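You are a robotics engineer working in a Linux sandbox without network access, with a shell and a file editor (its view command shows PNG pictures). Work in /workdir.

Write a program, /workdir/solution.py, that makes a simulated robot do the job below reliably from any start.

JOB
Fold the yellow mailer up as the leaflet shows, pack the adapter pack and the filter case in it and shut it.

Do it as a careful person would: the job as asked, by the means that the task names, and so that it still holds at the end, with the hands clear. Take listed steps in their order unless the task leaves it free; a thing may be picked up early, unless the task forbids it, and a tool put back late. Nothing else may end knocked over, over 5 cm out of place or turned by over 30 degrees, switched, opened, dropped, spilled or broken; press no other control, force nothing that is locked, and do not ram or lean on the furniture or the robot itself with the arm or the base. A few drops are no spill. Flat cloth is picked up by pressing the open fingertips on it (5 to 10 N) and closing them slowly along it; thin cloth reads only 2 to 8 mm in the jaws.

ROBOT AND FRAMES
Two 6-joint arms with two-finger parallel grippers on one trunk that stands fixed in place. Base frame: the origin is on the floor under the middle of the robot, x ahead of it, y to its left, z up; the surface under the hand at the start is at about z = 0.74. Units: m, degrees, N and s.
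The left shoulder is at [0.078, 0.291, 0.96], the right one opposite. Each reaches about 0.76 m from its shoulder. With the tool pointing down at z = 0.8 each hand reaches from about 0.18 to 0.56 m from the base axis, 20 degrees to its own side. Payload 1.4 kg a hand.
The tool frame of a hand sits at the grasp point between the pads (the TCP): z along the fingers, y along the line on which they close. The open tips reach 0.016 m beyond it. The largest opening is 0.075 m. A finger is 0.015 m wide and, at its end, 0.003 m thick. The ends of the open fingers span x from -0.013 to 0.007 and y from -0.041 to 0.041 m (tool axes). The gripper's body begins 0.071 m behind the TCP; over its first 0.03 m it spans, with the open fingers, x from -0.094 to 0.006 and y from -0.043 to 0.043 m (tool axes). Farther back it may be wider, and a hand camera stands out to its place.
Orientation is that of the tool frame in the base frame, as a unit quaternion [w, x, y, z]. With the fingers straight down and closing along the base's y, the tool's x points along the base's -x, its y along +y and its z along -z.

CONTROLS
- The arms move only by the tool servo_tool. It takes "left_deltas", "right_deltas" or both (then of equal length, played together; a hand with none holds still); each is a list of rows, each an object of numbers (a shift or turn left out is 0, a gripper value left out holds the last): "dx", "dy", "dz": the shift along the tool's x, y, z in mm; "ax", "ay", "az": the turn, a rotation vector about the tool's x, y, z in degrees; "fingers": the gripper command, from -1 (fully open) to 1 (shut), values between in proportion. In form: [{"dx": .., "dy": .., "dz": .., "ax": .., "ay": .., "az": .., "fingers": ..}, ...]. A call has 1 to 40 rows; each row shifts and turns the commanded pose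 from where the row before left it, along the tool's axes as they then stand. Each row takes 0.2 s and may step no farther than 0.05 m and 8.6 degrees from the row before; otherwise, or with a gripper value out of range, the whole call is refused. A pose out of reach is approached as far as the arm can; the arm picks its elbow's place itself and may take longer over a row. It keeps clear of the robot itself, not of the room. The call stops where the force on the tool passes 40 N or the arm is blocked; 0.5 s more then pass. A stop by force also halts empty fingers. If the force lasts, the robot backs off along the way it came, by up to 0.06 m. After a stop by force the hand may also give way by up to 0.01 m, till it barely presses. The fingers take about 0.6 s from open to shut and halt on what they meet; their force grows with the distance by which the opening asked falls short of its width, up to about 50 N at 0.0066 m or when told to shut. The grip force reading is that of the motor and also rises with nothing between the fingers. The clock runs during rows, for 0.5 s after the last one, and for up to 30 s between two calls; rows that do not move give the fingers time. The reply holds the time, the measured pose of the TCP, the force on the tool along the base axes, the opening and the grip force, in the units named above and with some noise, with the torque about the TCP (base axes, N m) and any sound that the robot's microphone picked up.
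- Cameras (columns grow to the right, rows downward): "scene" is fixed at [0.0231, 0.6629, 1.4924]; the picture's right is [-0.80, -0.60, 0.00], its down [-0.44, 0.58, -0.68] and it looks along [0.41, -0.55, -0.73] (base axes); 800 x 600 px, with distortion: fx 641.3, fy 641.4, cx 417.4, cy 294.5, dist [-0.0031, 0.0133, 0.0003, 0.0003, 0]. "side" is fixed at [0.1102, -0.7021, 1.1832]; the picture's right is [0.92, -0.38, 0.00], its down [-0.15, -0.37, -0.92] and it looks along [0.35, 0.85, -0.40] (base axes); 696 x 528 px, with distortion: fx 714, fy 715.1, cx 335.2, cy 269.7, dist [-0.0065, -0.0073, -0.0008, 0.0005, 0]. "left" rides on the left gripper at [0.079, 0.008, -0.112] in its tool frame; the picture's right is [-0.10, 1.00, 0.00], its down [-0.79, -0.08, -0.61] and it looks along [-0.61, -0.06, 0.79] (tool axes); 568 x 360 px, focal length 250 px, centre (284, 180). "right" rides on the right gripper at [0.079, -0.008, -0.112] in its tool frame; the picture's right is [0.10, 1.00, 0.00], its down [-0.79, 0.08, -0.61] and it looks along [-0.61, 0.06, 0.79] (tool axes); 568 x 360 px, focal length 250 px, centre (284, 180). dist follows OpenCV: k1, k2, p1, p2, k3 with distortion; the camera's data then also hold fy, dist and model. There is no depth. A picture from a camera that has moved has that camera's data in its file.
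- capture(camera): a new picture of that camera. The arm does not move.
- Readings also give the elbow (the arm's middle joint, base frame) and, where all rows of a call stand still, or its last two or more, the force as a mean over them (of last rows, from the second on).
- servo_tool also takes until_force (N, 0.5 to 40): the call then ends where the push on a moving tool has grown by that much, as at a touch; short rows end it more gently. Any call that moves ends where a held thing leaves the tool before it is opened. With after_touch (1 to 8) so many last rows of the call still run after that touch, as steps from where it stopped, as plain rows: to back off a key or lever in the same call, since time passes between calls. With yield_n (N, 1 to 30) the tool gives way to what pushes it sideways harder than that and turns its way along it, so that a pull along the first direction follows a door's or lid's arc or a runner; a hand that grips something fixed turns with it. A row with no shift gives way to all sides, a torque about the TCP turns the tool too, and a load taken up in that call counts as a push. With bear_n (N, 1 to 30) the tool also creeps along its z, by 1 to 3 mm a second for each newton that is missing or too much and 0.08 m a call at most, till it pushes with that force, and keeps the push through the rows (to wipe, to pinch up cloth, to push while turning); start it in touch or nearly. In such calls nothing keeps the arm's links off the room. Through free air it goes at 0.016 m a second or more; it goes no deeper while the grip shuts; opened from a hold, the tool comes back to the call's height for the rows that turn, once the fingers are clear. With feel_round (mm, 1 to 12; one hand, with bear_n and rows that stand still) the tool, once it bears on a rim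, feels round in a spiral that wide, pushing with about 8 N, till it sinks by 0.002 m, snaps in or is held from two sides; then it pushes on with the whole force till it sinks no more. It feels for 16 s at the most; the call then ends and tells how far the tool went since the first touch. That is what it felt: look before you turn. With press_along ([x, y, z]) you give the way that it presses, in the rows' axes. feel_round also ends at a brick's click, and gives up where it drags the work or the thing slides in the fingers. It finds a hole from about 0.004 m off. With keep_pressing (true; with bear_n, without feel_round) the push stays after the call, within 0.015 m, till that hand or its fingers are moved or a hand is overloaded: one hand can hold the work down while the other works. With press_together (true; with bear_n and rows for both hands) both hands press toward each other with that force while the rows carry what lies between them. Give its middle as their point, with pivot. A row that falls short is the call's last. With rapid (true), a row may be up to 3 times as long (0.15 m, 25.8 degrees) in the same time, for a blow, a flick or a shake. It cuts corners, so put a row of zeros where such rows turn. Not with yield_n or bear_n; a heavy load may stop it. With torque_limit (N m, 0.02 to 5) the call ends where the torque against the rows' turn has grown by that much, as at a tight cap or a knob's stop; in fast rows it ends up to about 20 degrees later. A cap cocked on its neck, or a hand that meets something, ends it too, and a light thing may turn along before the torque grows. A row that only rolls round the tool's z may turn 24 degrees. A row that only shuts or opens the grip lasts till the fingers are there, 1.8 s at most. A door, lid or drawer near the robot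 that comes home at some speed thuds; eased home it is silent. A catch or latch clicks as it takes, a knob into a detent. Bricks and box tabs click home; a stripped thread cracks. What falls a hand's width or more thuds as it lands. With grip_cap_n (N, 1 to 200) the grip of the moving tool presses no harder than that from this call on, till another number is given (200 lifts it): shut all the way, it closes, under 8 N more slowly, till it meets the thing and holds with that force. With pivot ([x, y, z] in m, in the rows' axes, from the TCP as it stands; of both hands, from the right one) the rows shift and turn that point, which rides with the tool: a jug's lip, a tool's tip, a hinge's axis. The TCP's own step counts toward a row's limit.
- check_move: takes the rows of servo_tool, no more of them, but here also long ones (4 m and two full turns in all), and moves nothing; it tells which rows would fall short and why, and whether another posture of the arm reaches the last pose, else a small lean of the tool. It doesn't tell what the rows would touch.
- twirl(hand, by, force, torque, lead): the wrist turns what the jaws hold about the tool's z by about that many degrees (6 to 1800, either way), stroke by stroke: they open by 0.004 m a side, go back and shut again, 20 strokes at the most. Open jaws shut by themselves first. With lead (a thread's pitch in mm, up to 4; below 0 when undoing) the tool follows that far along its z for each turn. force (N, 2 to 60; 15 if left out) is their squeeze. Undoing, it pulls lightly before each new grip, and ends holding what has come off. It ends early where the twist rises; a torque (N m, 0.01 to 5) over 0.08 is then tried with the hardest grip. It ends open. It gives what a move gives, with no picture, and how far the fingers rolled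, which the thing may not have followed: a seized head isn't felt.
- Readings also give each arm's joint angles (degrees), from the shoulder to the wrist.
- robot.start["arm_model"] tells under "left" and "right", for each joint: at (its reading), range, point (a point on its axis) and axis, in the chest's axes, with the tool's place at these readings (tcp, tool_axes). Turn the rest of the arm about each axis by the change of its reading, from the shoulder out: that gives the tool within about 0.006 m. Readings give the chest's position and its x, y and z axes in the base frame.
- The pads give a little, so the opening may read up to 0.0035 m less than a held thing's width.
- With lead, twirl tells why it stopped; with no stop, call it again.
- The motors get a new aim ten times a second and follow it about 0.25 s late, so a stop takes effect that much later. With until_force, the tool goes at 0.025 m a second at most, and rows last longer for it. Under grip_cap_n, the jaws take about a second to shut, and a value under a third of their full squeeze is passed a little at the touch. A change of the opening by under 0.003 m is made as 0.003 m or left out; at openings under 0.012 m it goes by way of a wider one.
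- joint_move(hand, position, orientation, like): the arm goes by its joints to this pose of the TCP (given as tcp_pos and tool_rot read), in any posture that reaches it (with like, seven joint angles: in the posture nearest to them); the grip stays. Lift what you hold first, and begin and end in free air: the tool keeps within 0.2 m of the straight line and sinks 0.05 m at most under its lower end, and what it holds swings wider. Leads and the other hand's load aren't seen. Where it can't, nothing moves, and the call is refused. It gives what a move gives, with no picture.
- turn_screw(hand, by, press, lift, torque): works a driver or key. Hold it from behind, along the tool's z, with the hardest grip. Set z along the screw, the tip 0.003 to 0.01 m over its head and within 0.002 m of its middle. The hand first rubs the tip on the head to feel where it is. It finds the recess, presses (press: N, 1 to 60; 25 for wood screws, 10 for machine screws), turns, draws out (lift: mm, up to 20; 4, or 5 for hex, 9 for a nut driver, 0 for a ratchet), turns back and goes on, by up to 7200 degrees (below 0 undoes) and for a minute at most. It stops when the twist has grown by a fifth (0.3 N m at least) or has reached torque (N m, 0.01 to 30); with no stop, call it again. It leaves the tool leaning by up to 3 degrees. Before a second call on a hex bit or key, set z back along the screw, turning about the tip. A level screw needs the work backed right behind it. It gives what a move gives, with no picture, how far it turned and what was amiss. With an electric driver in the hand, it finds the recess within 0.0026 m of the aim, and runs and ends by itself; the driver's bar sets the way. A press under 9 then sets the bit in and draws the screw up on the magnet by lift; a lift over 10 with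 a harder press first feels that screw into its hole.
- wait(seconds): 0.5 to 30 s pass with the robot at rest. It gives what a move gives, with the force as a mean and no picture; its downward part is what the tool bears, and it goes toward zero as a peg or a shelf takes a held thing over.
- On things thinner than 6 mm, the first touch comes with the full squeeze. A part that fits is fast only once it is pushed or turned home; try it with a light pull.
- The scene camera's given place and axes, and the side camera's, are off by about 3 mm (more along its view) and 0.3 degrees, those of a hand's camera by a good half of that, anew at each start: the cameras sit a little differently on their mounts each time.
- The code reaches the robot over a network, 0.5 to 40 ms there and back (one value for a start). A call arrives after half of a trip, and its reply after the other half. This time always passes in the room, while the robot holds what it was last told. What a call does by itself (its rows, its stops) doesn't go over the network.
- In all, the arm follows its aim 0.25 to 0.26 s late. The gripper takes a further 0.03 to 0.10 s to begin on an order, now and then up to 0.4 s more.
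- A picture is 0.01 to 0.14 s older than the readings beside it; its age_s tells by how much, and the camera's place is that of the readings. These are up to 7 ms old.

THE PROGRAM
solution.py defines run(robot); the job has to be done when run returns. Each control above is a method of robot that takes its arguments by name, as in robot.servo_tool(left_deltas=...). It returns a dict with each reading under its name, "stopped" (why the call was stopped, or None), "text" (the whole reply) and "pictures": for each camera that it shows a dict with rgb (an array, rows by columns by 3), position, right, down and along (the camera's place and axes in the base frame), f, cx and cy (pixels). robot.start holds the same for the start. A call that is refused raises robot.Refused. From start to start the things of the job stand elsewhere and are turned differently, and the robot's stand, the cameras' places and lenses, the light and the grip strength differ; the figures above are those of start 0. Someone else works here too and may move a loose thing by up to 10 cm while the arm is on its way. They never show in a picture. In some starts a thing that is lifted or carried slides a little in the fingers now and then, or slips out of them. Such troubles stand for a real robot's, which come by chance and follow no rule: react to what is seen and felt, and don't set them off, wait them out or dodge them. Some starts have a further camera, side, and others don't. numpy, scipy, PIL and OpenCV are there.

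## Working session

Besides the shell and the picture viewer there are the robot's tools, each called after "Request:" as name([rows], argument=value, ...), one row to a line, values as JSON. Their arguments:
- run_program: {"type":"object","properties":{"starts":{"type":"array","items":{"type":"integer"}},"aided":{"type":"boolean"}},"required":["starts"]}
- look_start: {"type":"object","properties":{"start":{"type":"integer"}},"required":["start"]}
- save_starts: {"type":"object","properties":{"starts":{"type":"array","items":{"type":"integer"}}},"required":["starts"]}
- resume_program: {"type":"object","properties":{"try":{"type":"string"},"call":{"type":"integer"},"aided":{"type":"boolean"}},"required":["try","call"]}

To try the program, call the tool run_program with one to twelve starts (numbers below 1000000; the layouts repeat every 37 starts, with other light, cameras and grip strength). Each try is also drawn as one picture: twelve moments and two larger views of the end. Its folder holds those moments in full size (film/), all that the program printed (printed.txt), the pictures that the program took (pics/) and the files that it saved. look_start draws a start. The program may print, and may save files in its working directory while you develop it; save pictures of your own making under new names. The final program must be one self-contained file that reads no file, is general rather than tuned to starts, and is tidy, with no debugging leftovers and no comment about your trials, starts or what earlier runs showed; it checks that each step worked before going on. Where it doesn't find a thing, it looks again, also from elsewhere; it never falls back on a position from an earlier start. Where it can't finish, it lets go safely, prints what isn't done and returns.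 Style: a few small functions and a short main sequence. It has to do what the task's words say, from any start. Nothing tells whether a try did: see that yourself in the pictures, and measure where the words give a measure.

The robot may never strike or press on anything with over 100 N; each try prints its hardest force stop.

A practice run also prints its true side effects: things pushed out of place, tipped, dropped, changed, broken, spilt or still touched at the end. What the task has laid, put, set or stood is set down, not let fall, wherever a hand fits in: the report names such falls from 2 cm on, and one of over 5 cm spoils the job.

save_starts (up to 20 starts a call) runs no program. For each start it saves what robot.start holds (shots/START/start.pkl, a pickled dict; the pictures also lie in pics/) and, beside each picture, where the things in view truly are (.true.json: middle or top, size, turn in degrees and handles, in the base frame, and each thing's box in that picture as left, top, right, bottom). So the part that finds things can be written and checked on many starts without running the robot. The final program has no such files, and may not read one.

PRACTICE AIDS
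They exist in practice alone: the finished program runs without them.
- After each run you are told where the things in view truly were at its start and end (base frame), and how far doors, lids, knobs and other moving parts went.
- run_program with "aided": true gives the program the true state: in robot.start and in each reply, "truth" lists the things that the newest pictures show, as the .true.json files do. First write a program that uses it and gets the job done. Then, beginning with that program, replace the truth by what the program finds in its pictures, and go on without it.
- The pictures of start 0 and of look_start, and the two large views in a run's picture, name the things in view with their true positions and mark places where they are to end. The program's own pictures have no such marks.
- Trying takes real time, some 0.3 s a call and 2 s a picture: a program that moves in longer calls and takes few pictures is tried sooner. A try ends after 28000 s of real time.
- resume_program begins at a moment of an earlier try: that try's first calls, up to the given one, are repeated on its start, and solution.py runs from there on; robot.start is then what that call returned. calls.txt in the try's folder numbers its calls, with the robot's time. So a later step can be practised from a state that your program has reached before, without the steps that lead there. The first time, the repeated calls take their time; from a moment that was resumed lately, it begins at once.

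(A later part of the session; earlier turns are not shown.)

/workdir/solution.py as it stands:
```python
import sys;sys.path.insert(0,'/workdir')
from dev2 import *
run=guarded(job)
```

```bash
cd /workdir; cat src/f_fold.py src/h_lid.py
```

```text
# ---------------------------------------------------------------- walls and ears
# A crease springs back by some 60 degrees, so each is bent well past square and held there a while.

ON_SIDE_FLAP = at(0, 185, CARD, -85, 42, 0, 70, 0, 25)
EARS = [f'{side} {end} ear' for side in ('left', 'right') for end in ('front', 'back')]


def beyond(angle, angles):
    return [a for a in angles if a > angle] or angles[-1:]


def lift_off(cell, hand, stop):
    cell.move({hand: [above(stop, 0), above(stop, 100)]})


def catch_front_wall(cell):
    """Pin the floor with one finger, hook the front wall's edge with the other and roll the hand."""
    hand, stop = cell.left, at(-46, 25, CARD, -90, 0, 2.5, OPEN, 1, 4)
    park(cell, cell.right)
    press(cell, hand, stop, 45)
    cell.move({hand: [changed(stop, gap=65)] * 4 + [changed(stop, gap=65, push=16, roll=0)] * 2}, grip_cap_n=5)
    cell.move({hand: [changed(stop, gap=60, roll=-a, push=18) for a in range(0, 27, 2)]}, grip_cap_n=10, may_slip=True)
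    cell.move({hand: [changed(stop, roll=-26, push=18)] * 2 + [changed(above(stop, 28), x=-47, roll=-26),
                                                              changed(above(stop, 48), x=-60, roll=20)]}, may_slip=True)
    cell.fold['front wall'] = 8


def fold_front_wall(cell):
    """One hand holds the floor down, a finger of the other goes under the raised wall and takes it over."""
    def under_wall(angle, force=3):
        x, z = (-56.5, CARD / 2) + 61 * way(180 - angle) - depth * way(180 - max(angle, 70))
        fx, fz = force * way(90 - angle) - 5 * max(way(angle)[0], 0) * way(180 - angle)
        return at(x, 25, z, -90, 0, 20, 60, -1, -fz, fx)

    rest, hold = cell.fold['front wall'], at(25, 50, CARD, 0, 10, -40, 0, 0, 22)
    depth = min(10, 61 * way(rest)[1] - 2)
    start = above(under_wall(rest), 0)
    cell.move({cell.right: [above(hold, 100)], cell.left: [changed(start, x=-130, z=start[2] + 48)]})
    press(cell, cell.right, hold)
    sweep = [under_wall(a) for a in [rest, rest + 5] + beyond(rest + 10, list(range(30, 136, 15)))]
    cell.move({cell.left: [changed(start, x=-130, z=start[2] + 18), changed(start, x=-125), start] + sweep
               + [under_wall(144, 10)]}, speed=80)
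    cell.wait(15)
    cell.move({cell.left: [under_wall(a) for a in (120, 100, 80)] + [changed(start, x=-75, z=90)]})
    lift_off(cell, cell.right, hold)
    cell.fold['front wall'] = 85


def under_lid(angle, force=1.2):
    """A finger of the open hand under the lid's edge, as lid and back wall rise together."""
    turns = np.interp(angle, [30, 90], [15, 0]), np.interp(angle, [60, 148], [14, 5]), np.interp(angle, [30, 90], [-59, -50])
    x, z = (56.5, CARD / 2) + 190 * way(angle) + (2 + 8 * way(angle)[1]) * way(angle - 90)
    fx, fz = force * way(angle + 90)
    return changed(behind(at(x, 72.7, z, *turns, OPEN, 1), -30), push=-fz, fx=fx)


def behind_back_wall(angle, force, radius=55):
    x, z = (56.5, CARD / 2) + radius * way(angle) + 5 * way(angle - 90)
    fx, fz = force * way(angle + 90)
    return at(x, 55, z, 0, 5, -50, OPEN, 1, -fz, fx)


def raise_back_wall(cell):
    """One hand tips the blank up by its front wall, so that the other gets under the lid and raises it."""
    left, right = cell.hands
    astride, under, hold = on_front_wall(40, 5, 52), under_lid(8, 0), at(-20, 78, CARD, -105, 40, 10, 0, 0, 20)

    def held(tilt, height):
        return above(on_front_wall(0, tilt, 52), height)

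    cell.move({right: [changed(above(astride, 70), y=90), above(astride, 40), astride],
               left: [at(130, 200, 120, 10, 20, -50, OPEN, 1), changed(under, y=92, z=30)]})
    cell.move({right: [held(5, 0)] * 4 + [held(45, 50)]}, grip_cap_n=25)
    cell.move({left: [changed(under, y=90), under]}, speed=80)
    cell.move({right: [held(10, 15), held(5, 0), astride, astride, above(astride, 50)]}, may_slip=True)
    cell.move({right: [changed(hold, x=-45, y=120, z=85, push=0)]})
    press(cell, right, hold, 60)
    cell.move({left: [under_lid(a) for a in (10, 20, 35, 50, 65, 80, 95, 104)]}, speed=160)
    cell.wait(4)
    cell.move({left: [under_lid(a) for a in (90, 75, 60, 45, 35)]})
    cell.move({right: [above(hold, 0), above(hold, 10), above(ON_SIDE_FLAP, 15)]})
    cell.fold['back wall'] = 45


def fold_back_wall(cell):
    left, right = cell.hands
    if cell.fold['back wall'] < 25:
        raise_back_wall(cell)
    else:
        under = under_lid(cell.fold['back wall'] - 15, 0)
        cell.move({left: [at(40, 200, 150, 0, 10, -50, OPEN, 1), changed(under, y=170), under], right: [above(ON_SIDE_FLAP, 60)]})
    press(cell, right, ON_SIDE_FLAP, 10)
    cell.move({left: [under_lid(a) for a in beyond(cell.fold['back wall'] - 1, [45, 60, 75, 90, 105, 120, 130])]
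               + [behind_back_wall(126, 2, 100), behind_back_wall(126, 3)]}, speed=160)
    cell.move({left: [behind_back_wall(*a) for a in ((135, 5), (145, 11), (154, 13))]}, speed=80)
    cell.wait(15)
    cell.move({left: [behind_back_wall(*a) for a in ((145, 8), (130, 3), (110, 1), (90, 0))]}, speed=160)
    cell.move({left: [at(95, 70, 56, 0, 0, -50, OPEN, 1), at(95, 160, 56, 0, 0, -50, 30, 1),
                      at(70, 175, 60, 0, 10, -50, 0, 1), at(0, 175, 90, 0, 20, -50, 0, 1)]})
    lift_off(cell, right, ON_SIDE_FLAP)
    cell.fold.update({'back wall': 92, 'left back ear': -25, 'right back ear': -25})


def behind_flap(crease, angle, force=0, back=0):
    """The shut fingers behind an upright flap that swings inwards about the crease at (x, y, z)."""
    end = np.sign(crease[0])
    out, inward = way(90 + end * angle), way(90 + end * (angle + 90))
    if end > 0:
        yaw, pitch, clear = np.interp(angle, [0, 90, 142], [5, 15, 35]), np.interp(angle, [90, 142], [5, 0]), 5
    else:
        yaw, pitch = np.interp(angle, [0, 45, 110], [-22, -15, 15]), np.interp(angle, [110, 142], [18, 10])
        clear = np.interp(angle, [0, 90], [12, 4])
    x, y = crease[:2] + (43 if crease[2] < 60 else 40) * out - (clear + back) * inward
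    return at(x, y, crease[2], yaw, pitch, -58, 0, 0, 0, *(force * inward))


def fold_ear(cell, hand, name):
    crease, rest = (57 if 'back' in name else -57, 85, 13), cell.fold[name]
    start = behind_flap(crease, rest, back=18)
    cell.move({hand: [changed(start, x=0 if 'back' in name else -50, y=170, z=70), changed(start, y=160, z=40)]})
    angles = [rest] + beyond(rest, [10, 35, 60, 90, 115, 140])
    cell.move({hand: [changed(start, y=150), start] + [behind_flap(crease, a, 2.2) for a in angles]}, speed=80)
    cell.wait(10)
    cell.move({hand: [behind_flap(crease, 115, 0.5), behind_flap(crease, 90), behind_flap(crease, 70),
                      changed(behind_flap(crease, 70), x=crease[0] / 3, y=140, z=50)]}, speed=120)
    cell.fold[name] = 85


def right_back_wall(cell, hand):
    """Nudge the back wall upright from behind."""
    clear = at(90, 65, 48, 0, 0, -55)
    cell.move({hand: [changed(clear, x=20, y=165), changed(clear, y=165), clear]})
    cell.move({hand: [changed(clear, x=70)] + [changed(clear, x=59, fx=-1)] * 3}, speed=60)
    cell.move({hand: [clear, changed(clear, y=165), at(0, 175, 90, 0, 20, -50)]})


def fold_ears(cell, hand):
    press(cell, cell.other(hand), ON_SIDE_FLAP, 60)
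    for name in (f'{hand.name} back ear', f'{hand.name} front ear'):
        if cell.fold[name] < 72:
            fold_ear(cell, hand, name)
    if hand is cell.left:
        right_back_wall(cell, hand)
    lift_off(cell, cell.other(hand), ON_SIDE_FLAP)


# ---------------------------------------------------------------- the double side walls

def under_side(angle, force=1):
    y, z = (88.2, CARD / 2) + 100 * way(angle) + 3 * way(angle - 90)
    fy, fz = force * way(angle + 90)
    return at(np.interp(angle, [10, 90], [0, -12]), y, z, 0, np.interp(angle, [10, 90], [25, 38]), -50, 0, -1, -fz, 0, fy)


def astride_side(inner, outer, push=0, fy=0, x=-12, pitch=38):
    """The two fingertips at these places (y, z), inside and outside a side wall."""
    dy, dz = np.subtract(outer, inner) / (1, way(pitch)[0])
    return at(x, *inner, 0, pitch, np.degrees(np.arctan2(dz, dy)), np.hypot(dy, dz), -1, push, 0, fy)


def on_side(z, gap=0, push=0, y=90):
    """The hand over a side wall, with its outer finger at y."""
    return at(0, y, z, 0, 35, 0, gap, 1, push)


def tip_up_by_front(cell, hand):
    """The other hand lifts the mailer by its front wall; this one gets under its side flap."""
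    holder, astride, down = cell.other(hand), on_front_wall(40, 7), on_front_wall(0)
    cell.move({holder: [changed(above(astride, 70), y=90), above(astride, 40), astride], hand: BESIDE_FLAP})
    before = cell.tip(holder)
    cell.move({holder: [on_front_wall(0, 7)] * 4 + [above(on_front_wall(0, 32), 60)]}, grip_cap_n=200)
    cell.move({hand: UNDER_FLAP}, speed=120)
    cell.move({holder: [above(on_front_wall(0, 10), 15), down, down], hand: [under_side(10, 0)]}, speed=100)
    cell.move({holder: [changed(down, push=14, fy=-2)] * 2}, speed=50)
    dx, dy = ((cell.tip(holder) - down - before + astride) * holder.mirror)[:2]
    cell.mailer.frame = cell.mailer.frame @ pose((dx, dy, 0))


def tip_up_by_side(cell, hand):
    """The other hand tips the mailer by its finished side wall; this one gets under its side flap."""
    def held(tilt, z):
        return carried(on_side(z, y=86), about((0, 90, 0), X, -tilt))

    holder = cell.other(hand)
    cell.move({holder: OFF_SIDE[::-1], hand: BESIDE_FLAP})
    cell.move({holder: [held(0, 17)] * 4}, grip_cap_n=200)
    cell.move({holder: [held(15, 17)] * 2}, speed=100)
    cell.move({hand: UNDER_FLAP}, speed=120)
    cell.move({holder: [held(-3, 15)] * 3, hand: [under_side(10, 0)]}, speed=100)
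    cell.move({holder: [changed(held(-3, 15), push=16)] * 2}, speed=50)


BESIDE_FLAP = [at(-20, 200, 110, 0, 25, -50, 0, -1), changed(under_side(10, 0), y=238, z=40)]
UNDER_FLAP = [changed(under_side(10, 0), y=230, z=30), changed(under_side(10, 0), z=30)]
OFF_SIDE = [on_side(17, 26, y=98), changed(on_side(105, 26, y=98), x=-25)]
OFF_FRONT = [on_front_wall(40), above(on_front_wall(40), 45), changed(above(on_front_wall(40), 70), y=90)]


def roll_side(cell, hand):
    """Raise the side flap, roll it over the ears, squeeze it and press its tabs home. True once they click."""
    clicks = cell.clicks
    cell.move({hand: [under_side(a) for a in (20, 35, 50, 65, 80, 92)]}, speed=120)
    for stops in ([((86, 103), (130, 52)), ((74, 98), (108, 48), 0, -2), ((64, 84), (90, 46), 0, -3)],
                  [((69, 70), (90, 45), 3, -3), ((69, 61), (90, 42), 5, -3)],
                  [((63, 48), (90, 39), 3, -2, -8), ((62, 38), (90, 38), 2, -1, -4, 36)]):
        cell.move({hand: [astride_side(*stop) for stop in stops]}, speed=60, may_slip=True)
    cell.move({hand: [on_side(17, 30)]}, speed=50, may_slip=True)
    for squeeze, push in ((6, 14), (10, 20), (16, 26)):
        cell.move({hand: [on_side(19)] * 4}, speed=50, may_slip=True, grip_cap_n=200)
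        cell.mailer.frame = cell.mailer.frame @ pose((0, hand.s * (cell.tip(hand, 1)[1] - 90), 0))
        cell.move({hand: [on_side(19)] * 3 + [on_side(15, push=push)] * 3}, speed=50, may_slip=True, grip_cap_n=squeeze)
        if cell.clicks > clicks:
            return True
        cell.move({hand: [on_side(19, 14)] * 2}, speed=50, may_slip=True)
    return False


def fold_side(cell, hand):
    holder = cell.other(hand)
    by_side = holder.name in cell.locked
    (tip_up_by_side if by_side else tip_up_by_front)(cell, hand)
    if roll_side(cell, hand):
        cell.locked.add(hand.name)
    for one, stops in ((hand, OFF_SIDE + [changed(OFF_SIDE[1], y=160)]), (holder, OFF_SIDE if by_side else OFF_FRONT)):
        cell.move({one: stops[:1] * 3}, may_slip=True)
        cell.move({one: stops}, may_slip=True)
    cell.fold.update({name: angle for name, angle in BOX.items() if hand.name in name or name in WALLS})


# ---------------------------------------------------------------- the lid

WINGS = ['left lid wing', 'right lid wing']
LID = ['lid', 'tuck flap'] + WINGS


def on_panel(name, stop, lid, tuck=0):
    """A stop given for the upright lid and tuck flap, taken along with the named panel as they bend."""
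    upright = {**Mailer(WORLD).fold, **BOX}
    i = NAMES.index(name)
    return carried(stop, panel_poses({**upright, 'lid': lid, 'tuck flap': tuck})[i] @ inv(panel_poses(upright)[i]))


def on_tuck(tuck, lid, pitch, y, gap=0, push=0):
    return changed(on_panel('tuck flap', at(56.5, y, 197.4, -90, pitch, 0, gap), lid, tuck), push=push)


def fold_tuck(cell):
    """Grip the tuck flap from the side and bend it over, pressing the light box down."""
    hand, rest, lid = cell.right, cell.fold['tuck flap'], cell.fold['lid']
    astride = on_tuck(rest, lid, 80, 48, 40)
    cell.move({hand: [changed(astride, x=0, y=160), changed(astride, y=130), astride]})
    cell.move({hand: [on_tuck(rest, lid, 80, 48)] * 4}, grip_cap_n=200)
    cell.move({hand: [on_tuck(rest, lid, 80, 48, push=6)] * 2}, speed=50)
    cell.move({hand: [on_tuck(a, -a / 8, 85, 48, push=7) for a in beyond(rest, [30, 60, 90, 122])]}, speed=80)
    cell.wait(8)
    astride = on_tuck(72, -5, 82, 48, 30)
    cell.move({hand: [on_tuck(a, -10, 85, 48, push=7) for a in (100, 80)] + [changed(astride, gap=0), astride, astride]},
              speed=90, may_slip=True)
    cell.move({hand: [changed(astride, y=130)]}, may_slip=True)
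    cell.fold.update({'tuck flap': 67, 'lid': 0})


def fold_wing(cell, hand):
    """The other hand holds the lid by its tuck flap while this one pushes its wing over."""
    def on_wing(angle, force=0, back=0):
        return on_panel('lid', behind_flap((56.5, 77.3, 128), angle, force, back), -10)

    holder, name = cell.other(hand), f'{hand.name} lid wing'
    rest, tuck, lid = cell.fold[name], cell.fold['tuck flap'] + 3, cell.fold['lid']
    astride, start = on_tuck(tuck, lid, 25, 10, 50), on_wing(rest, back=15)
    cell.move({holder: [behind(astride, 45), astride], hand: [changed(start, x=0, y=180), changed(start, y=170)]})
    cell.move({holder: [changed(astride, gap=0)] * 4}, grip_cap_n=200)
    cell.move({holder: [changed(astride, gap=0, push=7)] * 2 + [on_tuck(tuck + 5, -10, 25, 10, push=7)] * 2}, speed=50)
    cell.move({hand: [start]})
    cell.move({hand: [on_wing(a, 0.8 + a / 70) for a in [rest] + beyond(rest, [20, 45, 70, 90, 115, 140, 154])]}, speed=80)
    cell.wait(10)
    cell.move({hand: [on_wing(115, 1), on_wing(90), on_wing(70), changed(on_wing(70), y=150)]}, speed=120)
    astride = on_tuck(tuck, 0, 25, 10, 50)
    cell.move({holder: [changed(astride, gap=0), astride, astride]}, may_slip=True)
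    cell.move({holder: [behind(astride, 45)]}, may_slip=True)
    cell.fold.update({name: 90, 'lid': 0})


def spanning(near, far, finger, force):
    """The left hand across the lid, with its fingertips at these places (x, z)."""
    dx, dz = np.subtract(far, near) / (1, way(15)[0])
    x, z = far if finger > 0 else near
    return at(x, -45, z, -90, 15, np.degrees(np.arctan2(dz, dx)), np.hypot(dx, dz), finger, -force[1], force[0])


def tucking(lid, tuck, on_flap=0, on_lid=0):
    """One finger bends the tuck flap in while the other bears on the lid."""
    angle, slope = 90 + lid + tuck, np.interp(lid, [0, 20, 60], [3, 20, 35])
    out = 30 * way(angle) + CARD / 2 * way(angle - 90)
    near = (56.5, 62.4) + 110 * way(90 + lid) + out
    far = near + way(slope) * (CARD / 2 - out @ way(lid)) / way(slope - lid)[0]
    return spanning(near, far, -1, on_flap * way(angle + 90) - on_lid * way(lid))


def pressing_lid(lid, near, force):
    return spanning(near, (56.5, 62.4) + 80 * way(90 + lid) + CARD / 2 * way(lid), 1, -force * way(lid))


def shut_lid(cell):
    """One hand backs the box; the other brings the lid down with the tuck flap bent in, and presses it home."""
    left, right = cell.hands
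    lid, tuck, backing = max(cell.fold['lid'], 0), cell.fold['tuck flap'], at(65, 60, 46, -4, 0, -55)
    aside = changed(backing, yaw=4, x=76, y=140, z=70)
    over = changed(tucking(lid, tuck), gap=48)
    cell.move({right: [changed(aside, x=0, y=170, z=100), aside, changed(backing, yaw=2, x=74, y=110)],
               left: [at(-20, 150, 220, -40, 15, 0, 48, -1), changed(over, y=40, z=215), changed(over, z=200)]})
    cell.move({right: [changed(backing, yaw=0, x=72), backing, backing]}, speed=60)
    cell.move({left: [changed(tucking(lid, a, 3), gap=48) for a in beyond(tuck, [90, 110])]}, speed=60)
    cell.move({left: [tucking(lid, 113, 3, 0.5)] * 2}, speed=60, may_slip=True)
    for angles in ((15, 30), (45,), (60,), (71,)):
        if angles[-1] > lid:
            cell.move({left: [tucking(a, 113, 3, 0.5 + a / 40) for a in angles if a > lid]}, speed=60, may_slip=True)
    for stop in ((77, (-53, 71), 3), (83, (-65, 71), 4), (90, (-78, 66), 5), (90, (-78, 66), 9)):
        cell.move({left: [pressing_lid(*stop)] * 2}, speed=60, may_slip=True)
    cell.wait(10)
    stop = pressing_lid(90, (-78, 66), 0)
    cell.move({left: [stop, above(stop, 80)], right: [changed(backing, yaw=2, x=74), aside]}, may_slip=True)
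    cell.fold.update({'lid': 90, 'tuck flap': 90})
```

```bash
cd /workdir; cat src/g_pack.py src/i_main.py; cat dry2.py stubs.py
```

```text
# ---------------------------------------------------------------- the goods

# name: length, width and height, and the place across the mailer where it goes
GOODS = {'adapter pack': ((72, 52, 18), 35), 'filter case': ((56, 56, 17), -35)}
GOODS_VIEWS = [at(430, 330, 240, -90, 0, 0, OPEN), at(430, 170, 240, -90, 0, 0, OPEN), at(340, 250, 240, -20, 0, 0, OPEN),
               at(380, 60, 260, -90, 0, 0, OPEN)]
GRASP = at(3, 0, 9, 0, 33, 0, OPEN)


def good_corners(name):
    length, width, height = GOODS[name][0]
    return grid((-length / 2, length / 2), (-width / 2, width / 2), (3.5, 3.5 + height))


def colour_patches(picture, name):
    """Convex outlines of what has the pack's red or the case's blue; the grey table is the measure of the light."""
    pixel = picture.pixels(grid(range(250, 650, 10), range(-400, 400, 10), [TABLE]))
    colours = np.stack([sample(c, pixel) for c in cv2.split(picture.rgb)], -1)[sample(picture.unhidden, pixel, 0) > 0.99]
    r, g, b = np.moveaxis(picture.rgb / np.median(colours[np.ptp(colours, axis=1) < 0.3 * colours.max(1)], 0), -1, 0)
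    for level in (1.08, 1.17, 1.3):
        if name == 'adapter pack':
            mask = (r > level ** 2 * g + 0.05) & (r - g > 3 * abs(g - b))
        else:
            mask = b > level * np.maximum(r, g) + 0.03
        mask = cv2.morphologyEx(np.uint8(mask), cv2.MORPH_OPEN, np.ones((2, 2)))
        mask = cv2.morphologyEx(mask, cv2.MORPH_CLOSE, np.ones((7, 7)))
        hulls = map(cv2.convexHull, cv2.findContours(mask, cv2.RETR_EXTERNAL, cv2.CHAIN_APPROX_SIMPLE)[0])
        yield from (np.float32(hull) - 0.5 for hull in hulls if 300 < cv2.contourArea(hull) < 20000)


def see_good(picture, name):
    """The place where a patch of the good's colour, size and shape lies in the picture; or None."""
    def overlap(patch, place):
        outline = cv2.convexHull(np.float32(picture.pixels(apply(on_table(*place), coloured))))
        shared = cv2.intersectConvexConvex(patch, outline)[0]
        return shared / (cv2.contourArea(patch) + cv2.contourArea(outline) - shared)

    coloured = good_corners(name) if name == 'adapter pack' else grid((-25.5, 25.5), (-25.5, 25.5), [20.5])
    best, found = 0.78, None
    for patch in colour_patches(picture, name):
        x, y = picture.on_plane(cv2.minAreaRect(patch)[0], TABLE + coloured[:, 2].mean())
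        if 180 < x < 780 and abs(y) < 560:
            place = climb(lambda v: overlap(patch, v), grid([x], [y], range(0, 180, 20)), [6, 6, 12], 5)
            if overlap(patch, place) > best:
                best, found = overlap(patch, place), place
    return found


def see_packed(cell, name):
    """Look into the mailer: the place of this good if it is there, or None."""
    view = at(-20, 10, 130, -90, -8, 0, OPEN)
    park(cell, cell.right)
    cell.move({cell.left: [changed(view, x=-40, y=110)] + [view] * 3})
    place = see_good(cell.look(cell.left), name)
    cell.move({cell.left: [changed(view, x=-40, y=110), FAR_VIEW]})
    return place if place is not None and (abs(apply(inv(cell.mailer.frame), (*place[:2], TABLE))) < (55, 85, 1)).all() else None


def find_good(cell, name):
    for view in GOODS_VIEWS:
        cell.move({cell.right: [view] * 3}, frame=WORLD)
        place = see_good(cell.look(cell.right), name)
        if place is not None:
            return place
    raise Failed(f'the {name} is not to be found')


def awkwardness(hand, frame, stop):
    """How far the tool must lean to reach this stop, plus how far its camera comes too near the robot."""
    T = frame @ tool_pose(stop * hand.mirror)
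    reached = forward(hand.s, within_reach(hand.s, T, TIP))
    nearest = apply(reached, grid([-20, 100], (-30, 30), (-71, -135)))[:, 0].min()
    return np.linalg.norm(rotvec(T[:3, :3].T @ reached[:3, :3])) + max(172 - nearest, 0)


def best_grasp(cell, name, place, stop):
    """Of the good's frames that look alike, the one from which this stop is easiest; and how awkward it is."""
    frames = [on_table(*place[:2], place[2] + a) for a in range(0, 360, 180 if name == 'adapter pack' else 90)]
    frame = min(frames, key=lambda f: awkwardness(cell.right, f, stop) + 0.02 * abs(wrap(place_of(f)[2] - 25)))
    return frame, awkwardness(cell.right, frame, stop)


def grip(cell, name, frame, stop):
    cell.move({cell.right: [above(stop, 35), stop, stop]}, speed=100, frame=frame)
    cell.move({cell.right: [changed(stop, gap=0)] * 5}, frame=frame, grip_cap_n=25)
    check_grip(cell, name)
    return frame, changed(stop, gap=0)


def pick(cell, name):
    """Find a good and grip it. Gives its frame and the stop, which is upright where the hand has no room to lean."""
    hand, place = cell.right, find_good(cell, name)
    for _ in range(4):
        stop = GRASP if best_grasp(cell, name, place, GRASP)[1] < 12 else changed(GRASP, x=0, pitch=-8)
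        frame = best_grasp(cell, name, place, stop)[0]
        view = behind(changed(stop, pitch=min(stop[4], 10)), 100)
        cell.move({hand: [above(view, 30)] + [view] * 3}, frame=frame)
        seen = see_good(cell.look(hand), name)
        still = seen is not None and np.linalg.norm((seen - place)[:2]) < 15 and abs(wrap(seen[2] - place[2], 90)) < 12
        place = find_good(cell, name) if seen is None else seen
        if still:
            return grip(cell, name, on_table(*place[:2], place_of(frame)[2] + wrap(place[2] - place_of(frame)[2], 90)), stop)
    raise Failed(f'the {name} does not keep its place')


def check_grip(cell, name):
    if abs(cell.gap(cell.right) - GOODS[name][0][1]) > 6:
        raise Failed(f'the {name} is not in the fingers')


def turn_good(cell, frame, stop):
    """Set the good down again where it was, turned so that the leaning hand can take it."""
    turned = on_table(*frame[:2, 3], 80)
    cell.move({cell.right: [above(stop, 4)]}, speed=60, frame=frame)
    cell.move({cell.right: [above(stop, 4), stop, stop]}, speed=60, frame=turned)
    cell.move({cell.right: [changed(stop, gap=OPEN)] * 3 + [changed(above(stop, 110), gap=OPEN)]}, frame=turned, may_slip=True)


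def fetch(cell, name):
    """Take a good from the table and bring it to the mailer's side, low down."""
    frame, stop = pick(cell, name)
    if stop[4] < GRASP[4]:
        turn_good(cell, frame, stop)
        frame, stop = pick(cell, name)
    cell.move({cell.right: [above(stop, 30)]}, frame=frame)
    cell.move({cell.right: [changed(GRASP, y=160, z=40, gap=0), changed(GRASP, y=150, z=85, gap=0)]})


def take_up_again(cell, name, place):
    """Lift a good that lies in the mailer, but in the way of the lid's flaps."""
    askew = wrap(place[2] - place_of(cell.mailer.frame)[2], 180 if name == 'adapter pack' else 90)
    if abs(askew) > 35:
        raise Failed(f'the {name} lies crosswise in the mailer')
    frame, stop = on_table(*place[:2], place_of(cell.mailer.frame)[2] + askew), changed(GRASP, gap=GOODS[name][0][1] + 14)
    cell.move({cell.right: [changed(stop, x=-20, y=150, z=100)]})
    cell.move({cell.right: [above(stop, 80)]}, frame=frame)
    cell.move({cell.right: [above(grip(cell, name, frame, stop)[1], 30)]}, speed=80, frame=frame)


def pack(cell, name):
    hand, ((_, width, _), y) = cell.right, GOODS[name]
    if cell.inside.get(name) is None:
        fetch(cell, name)
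    else:
        take_up_again(cell, name, cell.inside[name])
    down = carried(changed(GRASP, x=5, y=-y, z=13, gap=0), about((5, -y, 13), X, -y / 3))
    cell.move({hand: [above(down, 72), above(down, 45)]})
    check_grip(cell, name)
    cell.move({hand: [down, down]}, speed=80)
    loose = changed(down, gap=width + 9)
    cell.move({hand: [loose] * 3}, may_slip=True)
    cell.move({hand: [loose, changed(loose, x=-10, z=95), changed(GRASP, x=-30, y=150, z=120)]}, may_slip=True)


def is_packed(cell, name):
    """Look whether the good lies in the mailer, clear of where the lid's flaps will go."""
    place = cell.inside[name] = see_packed(cell, name)
    if place is None:
        return False
    x, y, _ = apply(inv(cell.mailer.frame) @ on_table(*place), good_corners(name)).T
    return x.min() > -48 and x.max() < 62 and abs(y).max() < 76
# ---------------------------------------------------------------- the job

def achieve(cell, what, done, act, *args, loose=(), tries=3):
    """Act, look, and act again until it is done."""
    for _ in range(tries):
        if done():
            return
        before = dict(cell.fold)
        try:
            act(cell, *args)
        except Failed as trouble:
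            print(f'{what}: {trouble}')
            back_off(cell)
        survey(cell, loose, before)
    if not done():
        raise Failed(f'could not {what}')


def make_room(cell):
    achieve(cell, 'slide the mailer within reach', lambda: in_place(cell), move_box)


def lay_out(cell):
    find_blank(cell)
    cell.table = Table(calibrate(cell), cell.mailer)
    achieve(cell, 'slide the blank within reach', lambda: in_place(cell), move_blank, tries=10)
    calibrate(cell)


def raise_walls(cell):
    achieve(cell, 'lift the front wall', lambda: cell.fold['front wall'] > 6, catch_front_wall, loose=['front wall'], tries=4)
    achieve(cell, 'fold the front wall', lambda: cell.fold['front wall'] > 78, fold_front_wall, loose=['front wall'] + EARS[::2])
    achieve(cell, 'fold the back wall', lambda: cell.fold['back wall'] > 82, fold_back_wall, loose=WALLS + EARS)


def fold_all_ears(cell):
    make_room(cell)
    for hand in (cell.right, cell.left):
        achieve(cell, f'fold the {hand.name} ears', lambda: all(cell.fold[ear] >= 72 for ear in EARS if hand.name in ear),
                fold_ears, hand, loose=WALLS + EARS)


def lock_sides(cell):
    for hand in cell.hands:
        make_room(cell)
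        achieve(cell, f'lock the {hand.name} side', lambda: hand.name in cell.locked, fold_side, hand,
                loose=[f'{hand.name} outer wall'])


def pack_goods(cell):
    for name in GOODS:
        make_room(cell)
        achieve(cell, f'pack the {name}', lambda: is_packed(cell, name), pack, name, tries=4)


def fold_lid_flaps(cell):
    achieve(cell, 'fold the tuck flap', lambda: cell.fold['tuck flap'] > 50, fold_tuck, loose=LID)
    for hand, wing in zip(cell.hands, WINGS):
        achieve(cell, f'fold the {wing}', lambda: cell.fold[wing] > 85, fold_wing, hand, loose=LID)


def shut(cell):
    achieve(cell, 'shut the lid', lambda: cell.fold['lid'] > 84, shut_lid, loose=LID)


STEPS = [lay_out, raise_walls, fold_all_ears, lock_sides, pack_goods, fold_lid_flaps, shut]


def run(robot):
    cell = Cell(robot)
    for i, step in enumerate(STEPS):
        try:
            step(cell)
        except (Failed, robot.Refused) as trouble:
            back_off(cell)
            print(f'Stopped: {trouble}. Not done:', ', '.join(s.__name__.replace('_', ' ') for s in STEPS[i:]))
            return
    print('The mailer is folded, packed and shut.')
"""kinematic dry run of solution.py with the looking stubbed out"""
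import os,sys;os.environ['DRY']='1';os.makedirs('/tmp/dry',exist_ok=True);sys.path.insert(0,'/workdir')
import numpy as np,lab,lib0,env,final,traceback
from final import *
os.chdir('/tmp/dry')
class Dry(lab.Dry):
    cell=None
    def servo_tool(s,**kw):
        rows={h:kw[h+'_deltas'] for h in s.H if h+'_deltas' in kw};w=[];cg={}
        f=next(f for f in traceback.extract_stack()[::-1][1:] if f.name not in('move','send','call','press','lift_off'))
        for i in range(len(next(iter(rows.values())))):
            for h in rows:
                d=rows[h][i];v=np.array([d[k] for k in('dx','dy','dz','ax','ay','az')]);assert np.linalg.norm(v[:3])<50 and np.linalg.norm(v[3:])<8.6,v
                s.T[h]=s.T[h]@shift(v);s.g[h]=(1-d['fingers'])*37.5
            L,R=s.T['left'],s.T['right'];gl,gr=s.g['left'],s.g['right'];s.t+=.2
            w.append((lab.gripgap(L,R,gl,gr) if np.linalg.norm(L[:3,3]-R[:3,3])<300 else 99,lab.armgap(L,R,gl,gr),min(lab.shelf(h,s.T[h],s.g[h]) for h in rows),lab.margin(1,L),lab.margin(-1,R)))
            if f.name in os.environ.get('CARD','').split():
                m=CELL[0].mailer
                for h in rows:
                    for n,v in lab.cardgap(inv(m.frame)@s.T[h],s.g[h],m.fold).items():
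                        if v<cg.get(h[0]+':'+n,(4,))[0]: cg[h[0]+':'+n]=(v,i)
        if cg: print('  card',f.name,f.lineno,' '.join(f'{n}={v:.0f}@{i}' for n,(v,i) in cg.items()),'/',i)
        k=np.argmin(w,0);w=np.min(w,0);s.t+=.5;s.worst=np.minimum(s.worst,w)
        if (w<[8,float(os.environ.get('ARM',8)),6,3,3]).any(): print('!!',f.name,f.lineno,'grip,arm,shelf,limL,limR',w.round(),'rows',k,'/',i)
        r=s.reply();r['heard']='click'
        if f.name in('pick','pack','turn_good','grip','fetch'): r['right_gripper_width']=max(r['right_gripper_width'],.0535)
        return r
CELL=[]
def stub(n):
    import importlib;importlib.reload(final)
    def find_blank(cell):
        CELL[:]=[cell];cell.move({h:[at(320,400,250,0,0,0,75)] for h in(cell.left,cell.right)},frame=WORLD);cell.mailer.frame=on_table(*env.start_pose(n))
    final.find_blank=find_blank
    final.fit=lambda P,m,*a:(m,1);final.match_outline=lambda P,m,*a:m;final.locate=lambda P,g,l:(g[0],1);final.outline_share=lambda *a:1
    final.solve_errors=lambda S,f:(0,f)
    if os.path.exists('/workdir/stubs.py'): exec(open('/workdir/stubs.py').read(),{**globals(),'n':n})
if __name__=='__main__':
    import runpy
    for n in map(int,sys.argv[1:] or [0]):
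        stub(n);import dev2,importlib;importlib.reload(dev2);d=Dry(n);runpy.run_path('/workdir/solution.py')['run'](d);print('dry',n,d.n,'calls',round(d.t),'s',d.worst)
def _table(self,P,m,n=n,env=env,np=np,TABLE=TABLE):
    cells=(np.dstack([*np.indices(self.SHAPE),np.zeros(self.SHAPE)])*5+(*self.CORNER,TABLE)).reshape(-1,3);self.edge=env.EDGE[n]
    T=env.tray(n);q=np.abs((cells-T[:3,3])@T[:3,:3])[:,:2]-(60,100);d1=np.linalg.norm(np.maximum(q,0),axis=1)
    a,b=np.array(env.FOOT[n],float).reshape(2,2);u=(b-a)/np.linalg.norm(b-a);v=np.array([-u[1],u[0]]);L=np.linalg.norm(b-a)
    d=cells[:,:2]-(a+b)/2-v*100;q=np.abs(np.c_[d@u,d@v])-(L/2,100);self.distance=np.minimum(d1,np.linalg.norm(np.maximum(q,0),axis=1)).reshape(self.SHAPE)
final.Table.__init__=_table
_g={k:np.array([*np.array(lib0.truth(n)[k]['centre'][:2])*1000,lib0.truth(n)[k]['yaw']+90]) for k in GOODS}
_in=set()
def _pack(cell,name,f=final.pack,_in=_in): f(cell,name);_in.add(name)
final.pack=_pack
def _see(p,name,_g=_g,CELL=CELL,final=final,_in=_in):
    if name in _in: return final.place_of(CELL[0].mailer.frame@final.pose((4,final.GOODS[name][1],0)))
    return _g[name]
final.see_good=_see
def _turn(cell,frame,stop,f=final.turn_good,_g=_g):
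    print('   turn good',final.place_of(frame).round());f(cell,frame,stop);_g['adapter pack'][2]=80
final.turn_good=_turn
def _drag(cell,grips,motion,f=final.drag,n=n,env=env):
    places=[place_of(cell.mailer.frame),place_of(cell.mailer.frame)+motion]
    P=np.concatenate([np.linspace(a,b,8) for a,b in zip(places,places[1:])])
    print('   drag',len(grips),np.round(places[0]),np.round(places[-1]),'gap',round(min(min(env.tray_gap(n,apply(on_table(*p),RIM)),env.foot_gap(n,apply(on_table(*p),RIM))) for p in P)));f(cell,grips,motion)
final.drag=_drag
def _box(cell,f=final.move_box): f(cell);print('   box to',place_of(cell.mailer.frame).round())
final.move_box=_box
```

```bash
cd /workdir; for s in 4 6 8 22; do echo == $s; grep MARK runs/073_start$s/log.txt | awk '{print $0}' | tail -3; ls -l --time-style=full-iso runs/073_start$s/log.txt runs/073_start$s/pic0*.pkl | awk '{print $7,$9}' | sed -n '1p;2p'; done; grep -n "capture" -B1 runs/073_start6/log.txt | grep -E "survey|see_packed|find_good|pick" | grep -v capture | head -30 | cut -c1-170
```

```text
== 4
01:22:17.488246580 runs/073_start4/log.txt
01:17:43.819736157 runs/073_start4/pic002.pkl
== 6
MARK (6, 'fold_lid_flaps') call 285 t=609.6 real=1309
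MARK (6, 'shut the lid') call 302 t=645.6 real=1384
MARK (7, 'shut') call 302 t=645.6 real=1384
01:40:42.500196955 runs/073_start6/log.txt
01:17:42.791832582 runs/073_start6/pic002.pkl
== 8
MARK (6, 'fold_lid_flaps') call 332 t=679.5 real=1440
MARK (6, 'shut the lid') call 376 t=794.6 real=1703
MARK (7, 'shut') call 376 t=794.6 real=1703
01:45:59.864708133 runs/073_start8/log.txt
01:17:41.666009604 runs/073_start8/pic002.pkl
== 22
MARK (6, 'fold_lid_flaps') call 264 t=560.4 real=1227
MARK (6, 'shut the lid') call 281 t=595.9 real=1300
MARK (7, 'shut') call 281 t=595.9 real=1300
01:39:18.825884604 runs/073_start22/log.txt
01:17:43.962431897 runs/073_start22/pic002.pkl
31-29 survey:734 L[-69,131,150][1,1,0]w75F[3,1,-1] R[-70,130,149][0,0,-1]w75F[2,2,-1]   
66-60 survey:734 L[-70,131,149][0,1,-1]w75F[-1,-1,-1] R[-70,132,151][0,2,1]w75F[-2,-3,0]   
77-69 survey:734 L[-69,131,148][1,1,-2]w75F[-1,0,0] R[-72,131,151][-2,1,1]w75F[-2,-2,0]   
91-79 survey:734 L[-71,132,149][-1,2,-1]w73F[0,0,0] R[-70,130,149][0,0,-1]w75F[2,1,0]   
116-101 survey:734 L[-69,130,148][1,0,-2]w75F[2,2,2] R[-70,129,151][0,-1,1]w73F[4,3,0]   
134-115 survey:734 L[-70,131,148][0,1,-2]w75F[2,2,1] R[-70,129,149][0,-1,-1]w75F[2,2,0]   
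154-132 survey:734 L[-69,132,149][1,2,-1]w75F[2,3,1] R[-71,129,150][-1,-1,0]w75F[1,1,0]  tf=0 
177-151 survey:734 L[-56,171,168][-1,1,-2]w0F[0,1,-1] R[-55,169,171][0,-1,1]w0F[0,-2,-2]  riw=1 
200-171 survey:734 L[-55,172,167][0,2,-3]w0F[0,0,-1] R[-55,171,172][0,1,2]w0F[0,0,2]   
212-179 survey:734 L[-54,170,169][1,0,-1]w0F[-1,1,-1] R[-55,169,171][0,-1,1]w0F[2,3,-1]   
218-183 see_packed:1142 L[-19,12,131][1,2,1]w74F[-3,2,0]   
223-186 find_good:1150 R[-45,468,240][0,0,0]w75F[1,0,-1]   
226-188 pick:1186 R[-93,183,111][-2,1,3]w75F[0,0,2]   
234-195 find_good:1150 R[-47,469,240][-1,1,0]w75F[-3,-1,-2]   
237-197 pick:1186 R[-113,187,110][-1,1,3]w75F[0,0,1]   
248-207 survey:734 L[-55,171,168][0,1,-2]w0F[0,0,0] R[-56,169,169][-1,-1,-1]w31F[-2,-2,-1]   
253-211 see_packed:1142 L[-19,9,129][1,-1,-1]w75F[-3,2,0]   
259-215 see_packed:1142 L[-19,10,130][1,0,0]w75F[-3,2,0]   
264-218 find_good:1150 R[-45,467,241][-1,-1,1]w75F[-1,-1,0]   
267-220 pick:1186 R[-35,215,109][0,-2,2]w75F[-1,0,1]   
274-226 survey:734 L[-55,170,168][0,0,-2]w0F[-1,1,0] R[-56,172,170][-1,2,0]w0F[0,-2,0]   
279-230 see_packed:1142 L[-17,10,130][3,0,0]w75F[-2,2,0]   
284-233 find_good:1150 R[-46,469,240][-1,1,0]w75F[2,0,0]   
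287-235 pick:1186 R[-81,189,111][0,-1,3]w75F[-1,0,1]   
298-245 survey:734 L[-55,170,169][0,0,-1]w0F[0,1,0] R[-56,170,171][-1,0,1]w40F[-2,-2,-2]   
303-249 see_packed:1142 L[-20,12,131][0,2,1]w75F[-1,1,0]   
318-259 survey:734 L[-55,170,171][0,0,1]w0F[1,0,-1] R[-56,170,170][-1,0,0]w0F[2,2,0]   
333-271 survey:734 L[-54,170,170][1,0,0]w0F[2,0,1] R[-56,170,170][-1,0,0]w0F[2,1,1]   
348-283 survey:734 L[-55,171,170][0,1,0]w0F[0,1,-1] R[-57,171,170][-2,1,0]w0F[1,2,1]   
369-300 survey:734 L[-54,170,170][1,0,0]w0F[0,0,1] R[-56,169,170][-1,-1,0]w0F[2,2,0]   
```

```bash
cd /workdir; grep -rn "check_move" --include=*.py . | head -5; grep -rln "check_move" runs/*/calls.txt | head; cat stiff.py | head -30; sed -n 1,80p lab.py
```

```text
./dev.py:53:        r=s.robot.check_move(**args);s.n+=1;return r['text']
./runs/003_start0/solution.py:21:    r=robot.check_move(left_deltas=[{'dz':100}]); print(r); show(r,'check')
./old/dev.py:53:        r=s.robot.check_move(**args);s.n+=1;return r['text']
runs/003_start0/calls.txt
runs/007_start34/calls.txt
runs/013_start34/calls.txt
import pickle,glob
from kin import *
np.set_printoptions(precision=2,suppress=True,linewidth=200)
def jac(h,q):
    T=fk(h,q);J=[]
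    for i in range(6):
        d=np.zeros(6);d[i]=.01;U=fk(h,q+d);J.append(np.r_[(U[:3,3]-T[:3,3])/1000,np.radians(rotvec(U[:3,:3]@T[:3,:3].T))]/np.radians(.01))
    return np.array(J).T
if __name__=='__main__':
  D=[];Tq=[]
  for f in sorted(glob.glob('runs/0*/log.pkl')):
    for e in pickle.load(open(f,'rb')):
        if e['kind']!='move' or e['r']['stopped']:continue
        for h in SIDE:
            r=e['r'];q=ik(h,readpose(r,h));qc=ik(h,e['cmd'][h])
            if q is None or qc is None or margin(h,e['cmd'][h])<2:continue
            D.append(np.radians(q-qc));Tq.append(jac(h,q).T@np.r_[r[h+'_wrist_force'],r[h+'_torque']])
  D=np.array(D);Tq=np.array(Tq);ok=np.abs(D).max(1)<.3;D=D[ok];Tq=Tq[ok];print(len(D))
  for i in range(6):
    big=np.abs(D[:,i])>np.percentile(np.abs(D[:,i]),70)
    k=np.polyfit(D[big,i],Tq[big,i],1);print(i,k,np.std(Tq[big,i]-np.polyval(k,D[big,i])),'deg pct',np.degrees(np.percentile(np.abs(D[:,i]),[25,50,75,90,99])))
"""development harness: resume, truth, dry runs, clearances, drawing"""
import os,sys,pickle,copy,time
import numpy as np,cv2
import core
from core import *
import kin,geo,caps as _c,lib0
from scipy.spatial import cKDTree
np.set_printoptions(precision=1,suppress=True,linewidth=200)
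_C,_SH=pickle.load(open('/workdir/caps.pkl','rb'))
SHORT={n:''.join(w[0] for w in n.split()) for n in NAMES[1:]};SHORT['lid']='lid'
LONG={v:k for k,v in SHORT.items()}
VIEW=at(-70,130,150,-40,35,-15)
def G(gap): return 1-gap/37.5
def caps(name,T,gap): return _c.place(np.array([kin.chain(name,joints(1 if name=='left' else -1,T))]),np.array([G(gap)]),_C)
def armgap(TL,TR,gl,gr):
    a,b=caps('left',TL,gl);c,d=caps('right',TR,gr)
    return (_c.segdist(a[:,:,None],b[:,:,None],c[:,None],d[:,None])-_C[:,7][:,None]-_C[:,7]).min()
def shelf(name,T,gap):
    a,b=caps(name,T,gap);t=np.linspace(0,1,9)[:,None];p=a[:,2:,None]+t*(b-a)[:,2:,None]
    dx=p[...,0]-_SH[0];dz=np.maximum(p[...,2]-_SH[2],_SH[1]-p[...,2])
    return ((np.hypot(np.maximum(dx,0),np.maximum(dz,0))+np.minimum(np.maximum(dx,dz),0)).min(-1)-_C[2:,7]).min()
def margin(s,T):
    try: q=joints(s,T)
    except Failed: return -99
    if q[2]<14.6: return -99
    return min((q-LIMITS[:,0]).min(),(LIMITS[:,1]-q).min())
_cl={}
def cloud(gap):
    k=round(gap)
    if k not in _cl: _cl[k]=geo.cloud(G(k))
    return _cl[k]
def gripgap(TL,TR,gl,gr):
    return cKDTree(apply(TL,cloud(gl))).query(apply(TR,cloud(gr))[::2],distance_upper_bound=99)[0].min()
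from scipy.ndimage import distance_transform_edt
_DT=[(distance_transform_edt(np.pad(LABELS!=i,80,constant_values=True))/2).astype(np.float32) for i in range(len(NAMES))]
def cardgap(T,gap,fold,skip=(),tipfree=14):
    """clearance of the gripper (pose in mailer frame) to each panel, leaving out the last mm of the fingers"""
    P=cloud(gap);P=apply(T,P[P[:,2]<16-tipfree]);out={}
    for i,A in enumerate(panel_poses(fold)):
        if SHORT.get(NAMES[i],'floor') in skip: continue
        Q=apply(inv(A),P);u,v=(np.round((Q[:,:2]+CORNER)*2).astype(int)+80).T
        d=_DT[i][v.clip(0,1059),u.clip(0,979)]
        ins=d<.6;dd=np.hypot(d,np.maximum(np.abs(Q[:,2])-1.3,0)).min()
        if ins.any() and dd<4:
            z=Q[ins,2];z=z[np.abs(z)<40]
            if len(z) and z.min()<0<z.max() and np.sort(np.abs(z))[0]<4: dd=-min(z.max(),-z.min())
        out[SHORT.get(NAMES[i],'floor')]=dd
    out['table']=P[:,2].min()
    return out
def F(**kw):
    f=dict.fromkeys(NAMES[1:],0.)
    for k,v in kw.items():
        for kk in ([k] if k in LONG else ['l'+k,'r'+k]): f[LONG[kk]]=v
    return f
def draw(scenes,path='/workdir/v/a.png',S=1.0):
    """scenes: list of (fold,[(T,gap)..],title); three views each"""
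    rows=[]
    for fold,hands,title in scenes:
        ims=[]
        for R in (np.array([[0,-1,0],[-1,0,0],[0,0,-1.]]),np.array([[0,-1,0],[0,0,-1],[1,0,0.]]),np.array([[1,0,0],[0,0,-1],[0,1,0.]])):
            top=R[2,2]!=0;im=np.full((int(440*S) if top else int(440*S),int(560*S),3),235,np.uint8);c=np.array([280,240 if top else 400])*S
            items=[]
            for A,(_,_,_,o) in zip(panel_poses(fold),PANELS.values()):
                Q=apply(A,np.c_[o,np.zeros(len(o))])@R.T;items.append((Q[:,2].mean(),Q))
            for _,Q in sorted(items,key=lambda t:-t[0]):
                q=[np.round(Q[:,:2]*S+c).astype(np.int32)];cv2.fillPoly(im,q,(90,210,240));cv2.polylines(im,q,True,(0,70,110))
            for (T,gap),col in zip(hands,((200,0,0),(0,0,200))):
                for p in (apply(T,cloud(gap))@R.T)[:,:2]*S+c: cv2.circle(im,(int(p[0]),int(p[1])),0,col)
            if not top: cv2.line(im,(0,int(c[1])),(9999,int(c[1])),(0,0,0))
            ims.append(im)
        cv2.putText(ims[0],title,(4,14),0,.45,(0,0,0));rows.append(np.hstack(ims))
    cv2.imwrite(path,np.vstack(rows))
def TP(stop,s=1): return tool_pose(np.array(stop)*[1,s,1,s,1,s,1,s,1,1,s])

class Spy:
    """wraps the robot: counts calls, keeps the truth and the state for resuming"""
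    def __init__(s,robot):
        s.robot=robot;s.start=robot.start;s.Refused=robot.Refused;s.truth={};s.n=0;s.cell=None;s.pics=[];s.note(robot.start);s.last=robot.start;s.dry=isinstance(robot,Dry)
    def note(s,r):
        for t in r.get('truth',[]): s.truth[t['name'].replace('yellow mailer ','')]=t
```

```bash
cd /workdir; grep -n -i -A3 "check" runs/003_start0/printed.txt | cut -c1-600 | head -12; grep -h -i "row" runs/007_start34/printed.txt runs/013_start34/printed.txt | cut -c1-420 | head -8; grep -E "KEY|grip:|pick:|good" runs/073_start8/log.txt | head -40 | cut -c1-190
```

```text
45:check 34.83 None None None None None []
46-left 35.64 None None None None None ['left']
47-right 36.48 None None None None None ['right']
48-scene 38.59 None None None None None ['scene']
-90 0 0 742 60 x 200 q [ 64.  29. 124.  27.  90. -26.] (row 26: the arm would meet the robot's body;
left hand would fall short: row 26, 27, 28, 29, 30, 31, 32, 33, 34, 35, 36, 37, 38 (row 26: the arm would meet the robot's body; short by 0.007 m and 0.0 degrees; no clear posture reaches the last pose from here)
-90 15 0 742 60 x 224 q [ 67.  28. 128.  17. 104. -23.] (row 23: the arm would meet the robot's body;
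-90 30 0 742 60 x 256 q [ 70.  30. 132.   6. 118. -23.] (row 19: the arm would meet the robot's body;
-90 45 0 742 60 x 312 q [ 66.  37. 133. -12. 130. -32.] (row 12: the arm would meet the robot's body;
-90 60 0 742 60 x 376 q [ 61.  48. 132. -41. 139. -48.] (row 4: the arm would meet the robot's body;
-90 0 0 800 60 x 176 q [ 68.  19. 123.  39.  90. -22.] (row 29: the arm would meet the robot's body;
-90 30 0 800 60 x 240 q [ 72.  19. 130.  21. 118. -20.] (row 21: the arm would meet the robot's body;
  good ada None [ 252. -227.  134.]
191 find_good:1150 R[-52,463,239][-1,2,-1]w74F[2,0,0]   
192 find_good:1151 capture  
  good ada [ 251.5 -226.7  134.8] [ 252. -227.  134.]
193 pick:1186 R[-214,316,109][1,1,1]w74F[0,0,2]   
194 pick:1187 capture  
  good ada [ 254.6 -227.6  134.8] [ 252. -227.  134.]
195 grip:1173 R[-211,322,79][-6,-6,70]w74F[0,0,1]   
  !KEY 195 grip right ow 3: the arm would meet the robot's body; short by 0.016 m and 0.0 degrees)
196 grip:1173 R[-211,322,79][-6,-6,70]w74F[-1,0,0]   
  !KEY 196 grip right ow 1: the arm would meet the robot's body; short by 0.033 m and 0.0 degrees)
197 grip:1173 R[-211,322,79][-6,-6,70]w74F[0,1,1]   
  !KEY 197 grip right ow 1: the arm would meet the robot's body; short by 0.048 m and 0.0 degrees)
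198 grip:1173 R[-211,322,79][-7,-6,70]w74F[-1,0,2]   
  !KEY 198 grip right ow 1: the arm would meet the robot's body; short by 0.051 m and 0.0 degrees)
199 grip:1173 R[-211,322,79][-5,-5,55]w74F[0,-1,2]   
  !KEY 199 grip right ow 1: the arm would meet the robot's body; short by 0.049 m and 0.0 degrees)
200 grip:1173 R[-211,322,79][-5,-5,55]w74F[-1,1,1]   
  !KEY 200 grip right ow 1: the arm would meet the robot's body; short by 0.045 m and 0.0 degrees)
201 grip:1173 R[-211,322,79][-6,-5,60]w74F[0,0,1]   
  !KEY 201 grip right ow 1: the arm would meet the robot's body; short by 0.052 m and 0.0 degrees)
202 grip:1173 R[-211,322,79][-6,-5,60]w74F[-1,2,1]   
  !KEY 202 grip right ow 1: the arm would meet the robot's body; short by 0.053 m and 0.0 degrees)
203 grip:1173 R[-211,322,79][-6,-5,60]w74F[-1,0,0]   
  !KEY 203 grip right ow 1: the arm would meet the robot's body; short by 0.047 m and 0.0 degrees)
  good ada None [ 252. -227.  134.]
213 find_good:1150 R[-55,460,250][1,-1,10]w75F[0,2,-1]   
214 find_good:1151 capture  
  good ada [ 251.9 -226.9  134.8] [ 252. -227.  134.]
215 pick:1186 R[-202,338,118][1,2,10]w75F[1,1,0]   
216 pick:1187 capture  
  good ada [ 254.6 -226.8  134.8] [ 252. -227.  134.]
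217 grip:1173 R[-208,328,21][0,3,12]w75F[-1,0,1]   
218 grip:1174 R[-208,328,21][0,3,12]w51F[0,0,0]  ada=(251,-227,753,44,0) 
219 turn_good:1203 R[-208,327,23][0,2,10]w51F[1,0,-2]  ada=(251,-226,755,44,0) 
220 turn_good:1204 R[-209,325,20][-1,0,11]w51F[3,3,7]  ada=(251,-230,753,169,0) 
221 turn_good:1205 R[-210,324,128][-2,-1,9]w75F[-2,-2,-1]   
222 find_good:1150 R[-57,464,249][-1,3,9]w75F[-3,0,-2]   
223 find_good:1151 capture  
  good ada [ 251.1 -229.2   80. ] [ 251. -230.  259.]
```

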